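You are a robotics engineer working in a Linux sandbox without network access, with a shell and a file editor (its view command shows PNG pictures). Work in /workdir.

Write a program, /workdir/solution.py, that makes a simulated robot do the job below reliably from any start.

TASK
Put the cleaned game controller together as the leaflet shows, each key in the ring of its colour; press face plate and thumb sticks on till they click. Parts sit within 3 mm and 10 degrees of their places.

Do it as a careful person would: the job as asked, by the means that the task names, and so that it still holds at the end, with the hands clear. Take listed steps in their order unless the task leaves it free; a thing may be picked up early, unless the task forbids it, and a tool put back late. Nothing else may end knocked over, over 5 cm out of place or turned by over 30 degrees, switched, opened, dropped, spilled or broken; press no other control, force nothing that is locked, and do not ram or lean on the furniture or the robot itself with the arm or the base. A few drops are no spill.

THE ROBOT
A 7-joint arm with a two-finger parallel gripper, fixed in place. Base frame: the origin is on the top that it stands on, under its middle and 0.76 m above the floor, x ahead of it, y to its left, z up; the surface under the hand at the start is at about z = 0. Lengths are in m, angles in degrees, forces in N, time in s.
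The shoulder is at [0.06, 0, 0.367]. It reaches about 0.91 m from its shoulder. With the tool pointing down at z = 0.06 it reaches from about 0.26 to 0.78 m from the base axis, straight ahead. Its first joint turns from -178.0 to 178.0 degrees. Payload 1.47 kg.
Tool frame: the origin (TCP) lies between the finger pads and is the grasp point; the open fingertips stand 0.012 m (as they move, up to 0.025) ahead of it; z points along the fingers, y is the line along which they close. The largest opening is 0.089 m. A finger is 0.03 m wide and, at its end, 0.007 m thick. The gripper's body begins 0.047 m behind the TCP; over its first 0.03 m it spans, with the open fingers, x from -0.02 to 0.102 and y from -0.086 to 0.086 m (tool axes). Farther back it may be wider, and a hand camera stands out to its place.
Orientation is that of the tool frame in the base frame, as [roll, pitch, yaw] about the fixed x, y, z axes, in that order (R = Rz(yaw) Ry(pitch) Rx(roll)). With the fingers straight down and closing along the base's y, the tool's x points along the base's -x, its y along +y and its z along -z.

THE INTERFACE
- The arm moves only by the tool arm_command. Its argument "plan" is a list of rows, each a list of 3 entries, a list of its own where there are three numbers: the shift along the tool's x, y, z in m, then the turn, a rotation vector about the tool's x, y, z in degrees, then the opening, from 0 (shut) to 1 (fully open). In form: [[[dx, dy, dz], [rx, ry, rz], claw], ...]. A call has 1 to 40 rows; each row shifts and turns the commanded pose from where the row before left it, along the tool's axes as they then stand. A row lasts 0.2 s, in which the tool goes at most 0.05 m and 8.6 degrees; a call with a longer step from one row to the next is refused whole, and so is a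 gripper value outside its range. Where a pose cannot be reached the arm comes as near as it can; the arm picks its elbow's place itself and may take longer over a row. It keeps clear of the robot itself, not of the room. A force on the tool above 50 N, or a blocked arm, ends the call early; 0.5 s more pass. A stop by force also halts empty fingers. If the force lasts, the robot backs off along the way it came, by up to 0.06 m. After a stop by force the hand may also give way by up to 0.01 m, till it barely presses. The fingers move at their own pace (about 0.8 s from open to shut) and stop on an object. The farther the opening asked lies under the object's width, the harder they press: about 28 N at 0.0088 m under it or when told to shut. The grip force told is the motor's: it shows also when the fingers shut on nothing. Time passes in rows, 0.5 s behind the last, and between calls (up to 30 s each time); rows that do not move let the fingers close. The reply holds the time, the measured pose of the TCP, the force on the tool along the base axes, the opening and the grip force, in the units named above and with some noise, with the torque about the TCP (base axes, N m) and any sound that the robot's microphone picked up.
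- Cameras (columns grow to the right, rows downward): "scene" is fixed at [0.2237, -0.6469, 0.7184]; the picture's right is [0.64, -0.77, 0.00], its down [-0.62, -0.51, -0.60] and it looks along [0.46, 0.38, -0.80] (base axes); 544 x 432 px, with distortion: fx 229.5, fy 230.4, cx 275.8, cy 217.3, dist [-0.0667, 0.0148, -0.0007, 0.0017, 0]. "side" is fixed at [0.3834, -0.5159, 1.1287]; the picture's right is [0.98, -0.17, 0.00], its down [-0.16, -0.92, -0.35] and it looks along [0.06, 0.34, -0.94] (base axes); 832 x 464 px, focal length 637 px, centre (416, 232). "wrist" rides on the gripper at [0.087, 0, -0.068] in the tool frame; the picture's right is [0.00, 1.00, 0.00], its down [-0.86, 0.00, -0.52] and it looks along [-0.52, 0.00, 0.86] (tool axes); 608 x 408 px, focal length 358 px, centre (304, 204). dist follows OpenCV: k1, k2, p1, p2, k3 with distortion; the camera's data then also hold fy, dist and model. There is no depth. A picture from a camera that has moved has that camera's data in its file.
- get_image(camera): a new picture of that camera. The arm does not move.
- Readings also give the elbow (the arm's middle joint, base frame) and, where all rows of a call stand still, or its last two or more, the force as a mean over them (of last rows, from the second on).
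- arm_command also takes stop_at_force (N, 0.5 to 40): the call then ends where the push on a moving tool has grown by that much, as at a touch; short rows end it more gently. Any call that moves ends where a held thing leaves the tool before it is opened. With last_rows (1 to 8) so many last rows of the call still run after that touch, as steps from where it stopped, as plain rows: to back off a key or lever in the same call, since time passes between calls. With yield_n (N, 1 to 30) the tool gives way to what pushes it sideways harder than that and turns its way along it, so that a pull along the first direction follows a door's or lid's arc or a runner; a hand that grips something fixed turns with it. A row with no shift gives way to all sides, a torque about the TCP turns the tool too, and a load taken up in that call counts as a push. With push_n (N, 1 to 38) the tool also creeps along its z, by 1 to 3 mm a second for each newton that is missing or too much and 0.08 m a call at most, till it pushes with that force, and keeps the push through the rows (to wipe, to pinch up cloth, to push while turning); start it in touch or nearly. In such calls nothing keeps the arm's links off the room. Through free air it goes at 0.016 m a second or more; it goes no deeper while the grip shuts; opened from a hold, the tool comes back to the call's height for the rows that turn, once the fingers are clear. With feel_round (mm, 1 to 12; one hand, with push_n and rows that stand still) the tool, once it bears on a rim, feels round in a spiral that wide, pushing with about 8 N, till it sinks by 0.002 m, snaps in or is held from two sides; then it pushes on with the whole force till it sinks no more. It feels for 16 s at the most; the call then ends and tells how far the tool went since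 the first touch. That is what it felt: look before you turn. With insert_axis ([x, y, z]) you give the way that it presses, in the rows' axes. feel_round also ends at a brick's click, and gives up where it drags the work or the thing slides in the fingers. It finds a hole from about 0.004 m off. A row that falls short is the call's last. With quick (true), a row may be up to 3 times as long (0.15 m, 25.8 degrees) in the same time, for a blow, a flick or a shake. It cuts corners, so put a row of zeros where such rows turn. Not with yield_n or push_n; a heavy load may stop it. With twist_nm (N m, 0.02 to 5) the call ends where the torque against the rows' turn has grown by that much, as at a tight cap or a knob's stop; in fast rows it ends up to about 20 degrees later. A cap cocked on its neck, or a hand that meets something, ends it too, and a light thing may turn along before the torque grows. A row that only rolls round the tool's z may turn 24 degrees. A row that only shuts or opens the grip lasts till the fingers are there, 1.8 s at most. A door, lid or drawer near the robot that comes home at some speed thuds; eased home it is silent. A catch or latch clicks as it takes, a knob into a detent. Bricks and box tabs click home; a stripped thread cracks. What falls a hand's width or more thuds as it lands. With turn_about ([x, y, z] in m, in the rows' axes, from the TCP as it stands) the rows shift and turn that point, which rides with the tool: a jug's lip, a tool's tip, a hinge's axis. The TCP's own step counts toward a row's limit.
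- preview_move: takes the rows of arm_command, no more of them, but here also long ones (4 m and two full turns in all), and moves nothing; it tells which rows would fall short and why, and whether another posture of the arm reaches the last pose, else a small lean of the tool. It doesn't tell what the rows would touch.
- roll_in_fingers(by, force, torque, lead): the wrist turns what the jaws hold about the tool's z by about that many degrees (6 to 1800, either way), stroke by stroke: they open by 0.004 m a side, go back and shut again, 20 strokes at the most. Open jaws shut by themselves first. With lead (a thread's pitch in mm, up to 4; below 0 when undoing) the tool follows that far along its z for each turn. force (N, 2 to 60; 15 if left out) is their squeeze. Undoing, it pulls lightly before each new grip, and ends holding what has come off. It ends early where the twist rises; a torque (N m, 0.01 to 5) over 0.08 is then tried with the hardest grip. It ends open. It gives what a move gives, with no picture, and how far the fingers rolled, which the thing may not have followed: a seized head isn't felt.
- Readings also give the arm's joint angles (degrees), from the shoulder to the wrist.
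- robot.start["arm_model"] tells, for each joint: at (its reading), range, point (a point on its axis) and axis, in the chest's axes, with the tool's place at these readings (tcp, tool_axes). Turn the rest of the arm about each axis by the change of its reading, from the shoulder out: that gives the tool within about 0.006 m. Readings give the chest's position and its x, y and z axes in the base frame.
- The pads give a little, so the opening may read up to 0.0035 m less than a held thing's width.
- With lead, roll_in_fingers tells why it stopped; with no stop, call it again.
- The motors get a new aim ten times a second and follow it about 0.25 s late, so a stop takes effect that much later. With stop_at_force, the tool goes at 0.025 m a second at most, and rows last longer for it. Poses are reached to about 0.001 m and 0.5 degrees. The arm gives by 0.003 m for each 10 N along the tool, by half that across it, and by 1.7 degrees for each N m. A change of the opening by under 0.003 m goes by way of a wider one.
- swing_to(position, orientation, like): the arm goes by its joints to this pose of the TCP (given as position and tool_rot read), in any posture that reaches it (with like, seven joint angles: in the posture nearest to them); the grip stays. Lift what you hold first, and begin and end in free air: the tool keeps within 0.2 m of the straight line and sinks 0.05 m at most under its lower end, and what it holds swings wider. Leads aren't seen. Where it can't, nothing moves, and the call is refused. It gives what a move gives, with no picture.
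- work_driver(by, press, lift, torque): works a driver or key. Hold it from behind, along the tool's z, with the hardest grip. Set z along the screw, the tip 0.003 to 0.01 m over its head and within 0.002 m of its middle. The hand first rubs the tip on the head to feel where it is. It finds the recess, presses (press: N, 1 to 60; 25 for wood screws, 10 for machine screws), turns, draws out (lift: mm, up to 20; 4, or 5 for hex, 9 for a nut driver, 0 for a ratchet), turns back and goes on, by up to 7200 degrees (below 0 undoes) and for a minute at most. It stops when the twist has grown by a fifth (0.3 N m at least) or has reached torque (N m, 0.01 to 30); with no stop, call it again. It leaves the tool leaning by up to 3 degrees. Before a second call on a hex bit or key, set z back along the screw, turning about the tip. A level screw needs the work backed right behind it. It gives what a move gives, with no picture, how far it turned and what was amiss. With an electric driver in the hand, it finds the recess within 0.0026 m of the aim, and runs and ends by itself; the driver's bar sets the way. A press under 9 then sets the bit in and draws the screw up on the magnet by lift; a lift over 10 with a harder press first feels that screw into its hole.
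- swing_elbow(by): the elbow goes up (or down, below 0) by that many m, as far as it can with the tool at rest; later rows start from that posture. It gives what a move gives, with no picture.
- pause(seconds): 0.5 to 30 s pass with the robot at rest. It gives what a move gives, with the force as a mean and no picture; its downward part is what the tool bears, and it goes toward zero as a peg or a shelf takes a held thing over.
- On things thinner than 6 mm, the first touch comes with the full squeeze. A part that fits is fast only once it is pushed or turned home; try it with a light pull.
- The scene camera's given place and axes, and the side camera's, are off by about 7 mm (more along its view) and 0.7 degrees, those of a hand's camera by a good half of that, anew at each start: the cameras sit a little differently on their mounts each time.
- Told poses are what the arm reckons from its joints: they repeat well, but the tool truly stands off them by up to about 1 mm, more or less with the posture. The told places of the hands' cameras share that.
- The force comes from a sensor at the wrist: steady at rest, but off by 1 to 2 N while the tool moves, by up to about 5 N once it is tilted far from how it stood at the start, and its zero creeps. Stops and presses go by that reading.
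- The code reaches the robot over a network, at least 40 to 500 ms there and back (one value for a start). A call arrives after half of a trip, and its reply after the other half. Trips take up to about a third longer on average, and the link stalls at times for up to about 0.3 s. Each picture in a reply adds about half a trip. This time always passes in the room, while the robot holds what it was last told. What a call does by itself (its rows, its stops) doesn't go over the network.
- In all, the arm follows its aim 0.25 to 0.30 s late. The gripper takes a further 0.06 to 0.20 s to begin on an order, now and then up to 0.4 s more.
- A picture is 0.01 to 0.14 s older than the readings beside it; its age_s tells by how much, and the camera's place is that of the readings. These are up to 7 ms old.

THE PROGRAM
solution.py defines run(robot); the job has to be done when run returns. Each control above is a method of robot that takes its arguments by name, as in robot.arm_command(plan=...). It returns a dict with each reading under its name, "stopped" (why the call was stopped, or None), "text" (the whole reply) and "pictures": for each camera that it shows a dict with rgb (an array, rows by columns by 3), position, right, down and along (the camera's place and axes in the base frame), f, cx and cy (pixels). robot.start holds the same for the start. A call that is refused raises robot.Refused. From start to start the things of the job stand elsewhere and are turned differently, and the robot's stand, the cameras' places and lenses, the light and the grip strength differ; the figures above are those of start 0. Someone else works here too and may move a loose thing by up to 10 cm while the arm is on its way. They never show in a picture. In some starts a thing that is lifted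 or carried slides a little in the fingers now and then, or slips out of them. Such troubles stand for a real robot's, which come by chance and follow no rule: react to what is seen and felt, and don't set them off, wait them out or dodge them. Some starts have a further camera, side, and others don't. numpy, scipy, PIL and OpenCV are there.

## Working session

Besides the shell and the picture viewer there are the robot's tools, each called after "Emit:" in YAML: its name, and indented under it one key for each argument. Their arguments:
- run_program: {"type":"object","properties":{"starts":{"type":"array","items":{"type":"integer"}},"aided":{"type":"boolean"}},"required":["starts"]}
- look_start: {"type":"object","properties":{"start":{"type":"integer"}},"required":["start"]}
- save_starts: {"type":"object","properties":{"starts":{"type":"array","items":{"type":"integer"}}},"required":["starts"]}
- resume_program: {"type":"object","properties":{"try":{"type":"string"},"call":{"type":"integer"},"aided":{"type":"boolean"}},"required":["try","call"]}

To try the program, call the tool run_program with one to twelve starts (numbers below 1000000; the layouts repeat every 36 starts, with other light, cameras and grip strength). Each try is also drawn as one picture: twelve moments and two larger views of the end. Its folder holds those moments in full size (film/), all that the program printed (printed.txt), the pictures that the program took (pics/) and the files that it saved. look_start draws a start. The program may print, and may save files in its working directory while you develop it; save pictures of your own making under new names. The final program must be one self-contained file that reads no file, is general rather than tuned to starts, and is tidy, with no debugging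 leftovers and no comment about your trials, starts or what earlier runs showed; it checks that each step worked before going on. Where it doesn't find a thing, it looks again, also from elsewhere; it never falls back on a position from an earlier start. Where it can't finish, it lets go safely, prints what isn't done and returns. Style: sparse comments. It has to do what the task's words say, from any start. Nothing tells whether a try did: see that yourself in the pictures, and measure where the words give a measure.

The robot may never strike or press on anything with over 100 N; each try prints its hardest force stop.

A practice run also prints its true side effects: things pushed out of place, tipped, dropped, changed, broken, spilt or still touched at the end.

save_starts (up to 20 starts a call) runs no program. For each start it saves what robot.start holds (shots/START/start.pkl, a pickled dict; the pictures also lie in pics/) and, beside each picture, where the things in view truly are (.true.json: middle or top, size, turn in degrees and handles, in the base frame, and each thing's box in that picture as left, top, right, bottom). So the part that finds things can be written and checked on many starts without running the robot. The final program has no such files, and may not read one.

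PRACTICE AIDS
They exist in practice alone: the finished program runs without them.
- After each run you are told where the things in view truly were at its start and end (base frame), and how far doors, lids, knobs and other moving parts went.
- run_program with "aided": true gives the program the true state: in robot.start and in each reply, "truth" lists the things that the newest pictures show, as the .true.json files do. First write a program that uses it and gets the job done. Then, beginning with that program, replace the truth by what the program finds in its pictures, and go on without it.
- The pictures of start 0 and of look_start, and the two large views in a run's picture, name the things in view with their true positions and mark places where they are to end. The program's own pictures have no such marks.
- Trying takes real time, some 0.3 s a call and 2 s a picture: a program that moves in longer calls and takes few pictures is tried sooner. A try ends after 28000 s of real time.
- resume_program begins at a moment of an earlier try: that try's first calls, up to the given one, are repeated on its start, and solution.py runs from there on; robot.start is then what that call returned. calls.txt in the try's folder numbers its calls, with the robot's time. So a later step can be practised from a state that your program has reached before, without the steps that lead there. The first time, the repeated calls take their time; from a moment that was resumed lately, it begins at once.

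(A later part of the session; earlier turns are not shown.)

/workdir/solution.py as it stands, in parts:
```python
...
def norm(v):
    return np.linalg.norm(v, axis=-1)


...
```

View /tmp/m1.png

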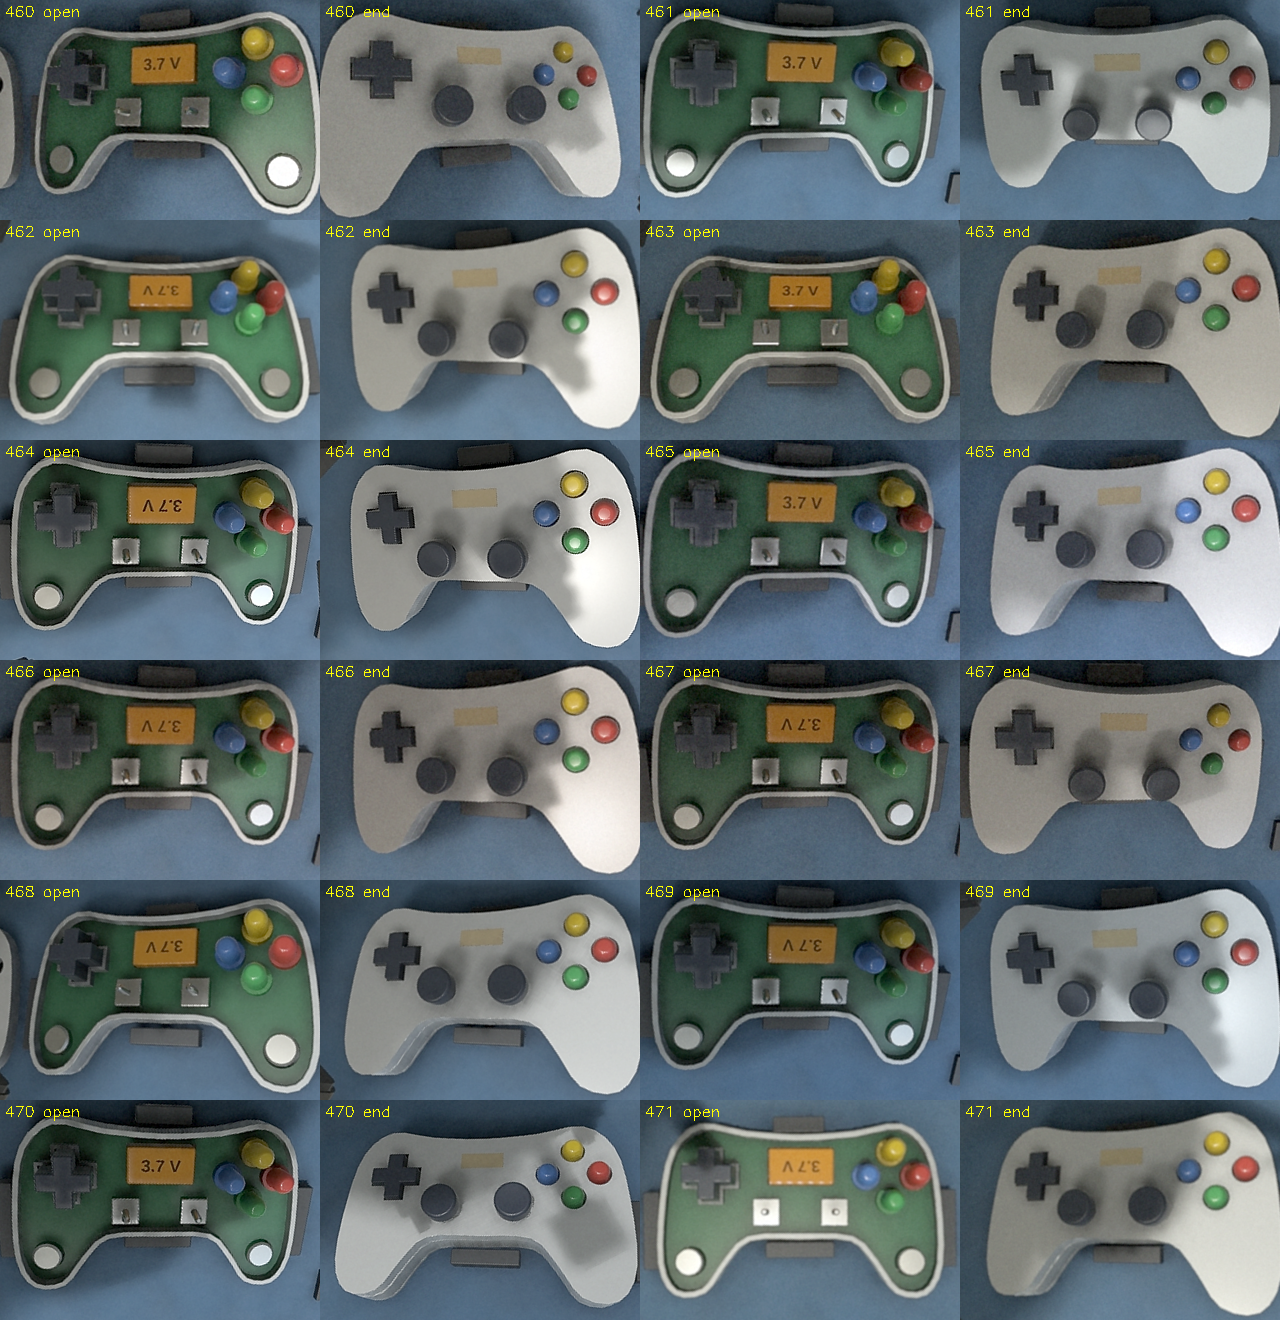

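View /tmp/m2.png

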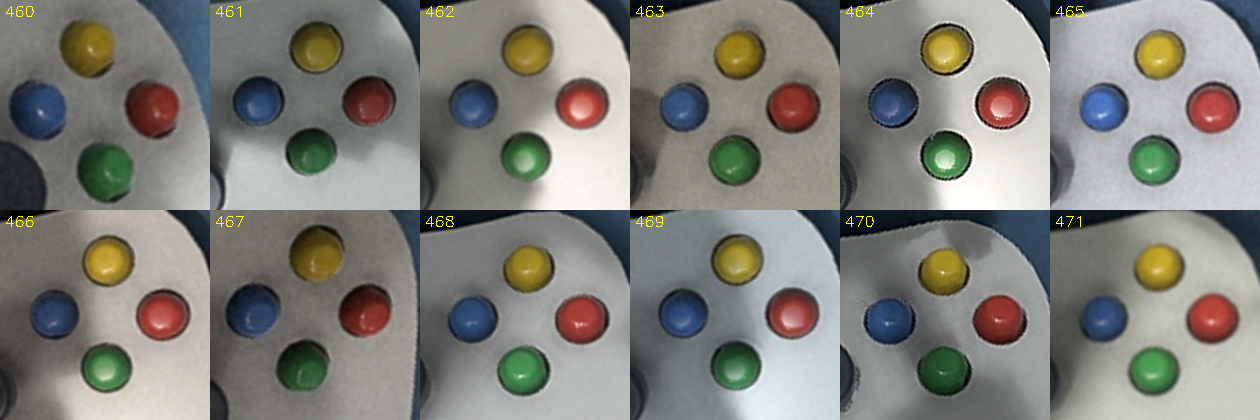

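```bash
cd /workdir && cmp solution.py dev/final_v3.py && echo same && cat > /tmp/meas.py <<'E'
import numpy as np, itertools, importlib.util
s=importlib.util.spec_from_file_location('s','/workdir/solution.py'); m=importlib.util.module_from_spec(s); s.loader.exec_module(m)
# shell x,y,turn; motors; battery; yellow, red, green, blue; cross; plate; sticks; turns of battery, cross, plate
R={445:[(384,-48,-45),(320,-25),(408,-112),(402,-29),(443,-59),(443,-79),(424,-79),(424,-60),(362,1),(384,-48),(397,-61),(370,-35),(135,136,-44)],
448:[(384,-45,-44),(319,-22),(408,-109),(402,-27),(443,-56),(443,-75),(424,-76),(424,-57),(361,3),(384,-45),(397,-59),(370,-33),(136,136,-44)],
450:[(239,-254,-90),(210,-192),(210,-316),(264,-253),(272,-303),(258,-317),(245,-304),(258,-290),(258,-203),(239,-254),(238,-235),(238,-273),(90,90,-89)],
451:[(384,-46,-44),(408,-110),(319,-23),(401,-28),(443,-58),(443,-77),(424,-77),(423,-58),(361,2),(384,-46),(370,-33),(397,-60),(-44,46,-44)],
453:[(455,-48,-46),(391,-23),(478,-112),(473,-30),(513,-61),(513,-80),(494,-80),(494,-61),(434,1),(455,-48),(468,-62),(441,-35),(134,134,-46)],
455:[(457,-118,-46),(479,-182),(393,-93),(475,-100),(516,-130),(515,-149),(496,-149),(496,-130),(436,-68),(457,-118),(470,-132),(443,-105),(134,135,-44)],
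460:[(383,23,-48),(320,50),(404,-42),(402,40),(441,8),(440,-11),(421,-10),(422,9),(364,73),(383,23),(370,37),(396,9),(-48,-138,-48)],
463:[(455,-46,-45),(478,-110),(391,-22),(473,-29),(514,-58),(514,-78),(494,-78),(494,-59),(433,3),(455,-46),(441,-33),(468,-60),(-46,45,-46)],
467:[(385,-119,-47),(407,-184),(322,-93),(404,-101),(443,-133),(443,-152),(424,-152),(424,-133),(365,-70),(385,-119),(372,-106),(398,-134),(133,133,-47)],
468:[(349,-11,-45),(284,12),(373,-75),(367,6),(408,-23),(408,-42),(389,-42),(389,-23),(327,37),(349,-11),(362,-25),(335,2),(136,-135,-45)],
470:[(489,-81,-44),(425,-58),(514,-144),(506,-63),(548,-93),(548,-111),(529,-112),(529,-93),(467,-33),(489,-81),(475,-69),(503,-95),(-44,46,-45)]}
spots=np.array([m.BAY,*m.WELLS,m.CROSS,*m.RINGS,(0,0),*m.POSTS],float)
for k,(sh,*p,t) in R.items():
    a=np.radians(sh[2]); q=(np.array(p)-sh[:2])@np.array([[np.cos(a),-np.sin(a)],[np.sin(a),np.cos(a)]])
    d=np.linalg.norm(q[:,None]-spots,axis=2)
    print(k,'worst mm %.1f'%d.min(1).max(),'seats used',len(set(d.argmin(1))),'turns',[(x-sh[2]+P/2)%P-P/2 for x,P in zip(t,(180,90,360))])
E
python /tmp/meas.py; rm -rf __pycache__
```

```text
same
445 worst mm 1.4 seats used 11 turns [0.0, 1.0, 1.0]
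448 worst mm 0.8 seats used 11 turns [0.0, 0.0, 0.0]
450 worst mm 1.1 seats used 11 turns [0.0, 0.0, 1.0]
451 worst mm 0.8 seats used 11 turns [0.0, 0.0, 0.0]
453 worst mm 1.0 seats used 11 turns [0.0, 0.0, 0.0]
455 worst mm 1.5 seats used 11 turns [0.0, 1.0, 2.0]
460 worst mm 1.1 seats used 11 turns [0.0, 0.0, 0.0]
463 worst mm 0.8 seats used 11 turns [-1.0, 0.0, -1.0]
467 worst mm 1.2 seats used 11 turns [0.0, 0.0, 0.0]
468 worst mm 0.9 seats used 11 turns [1.0, 0.0, 0.0]
470 worst mm 1.0 seats used 11 turns [0.0, 0.0, -1.0]
```

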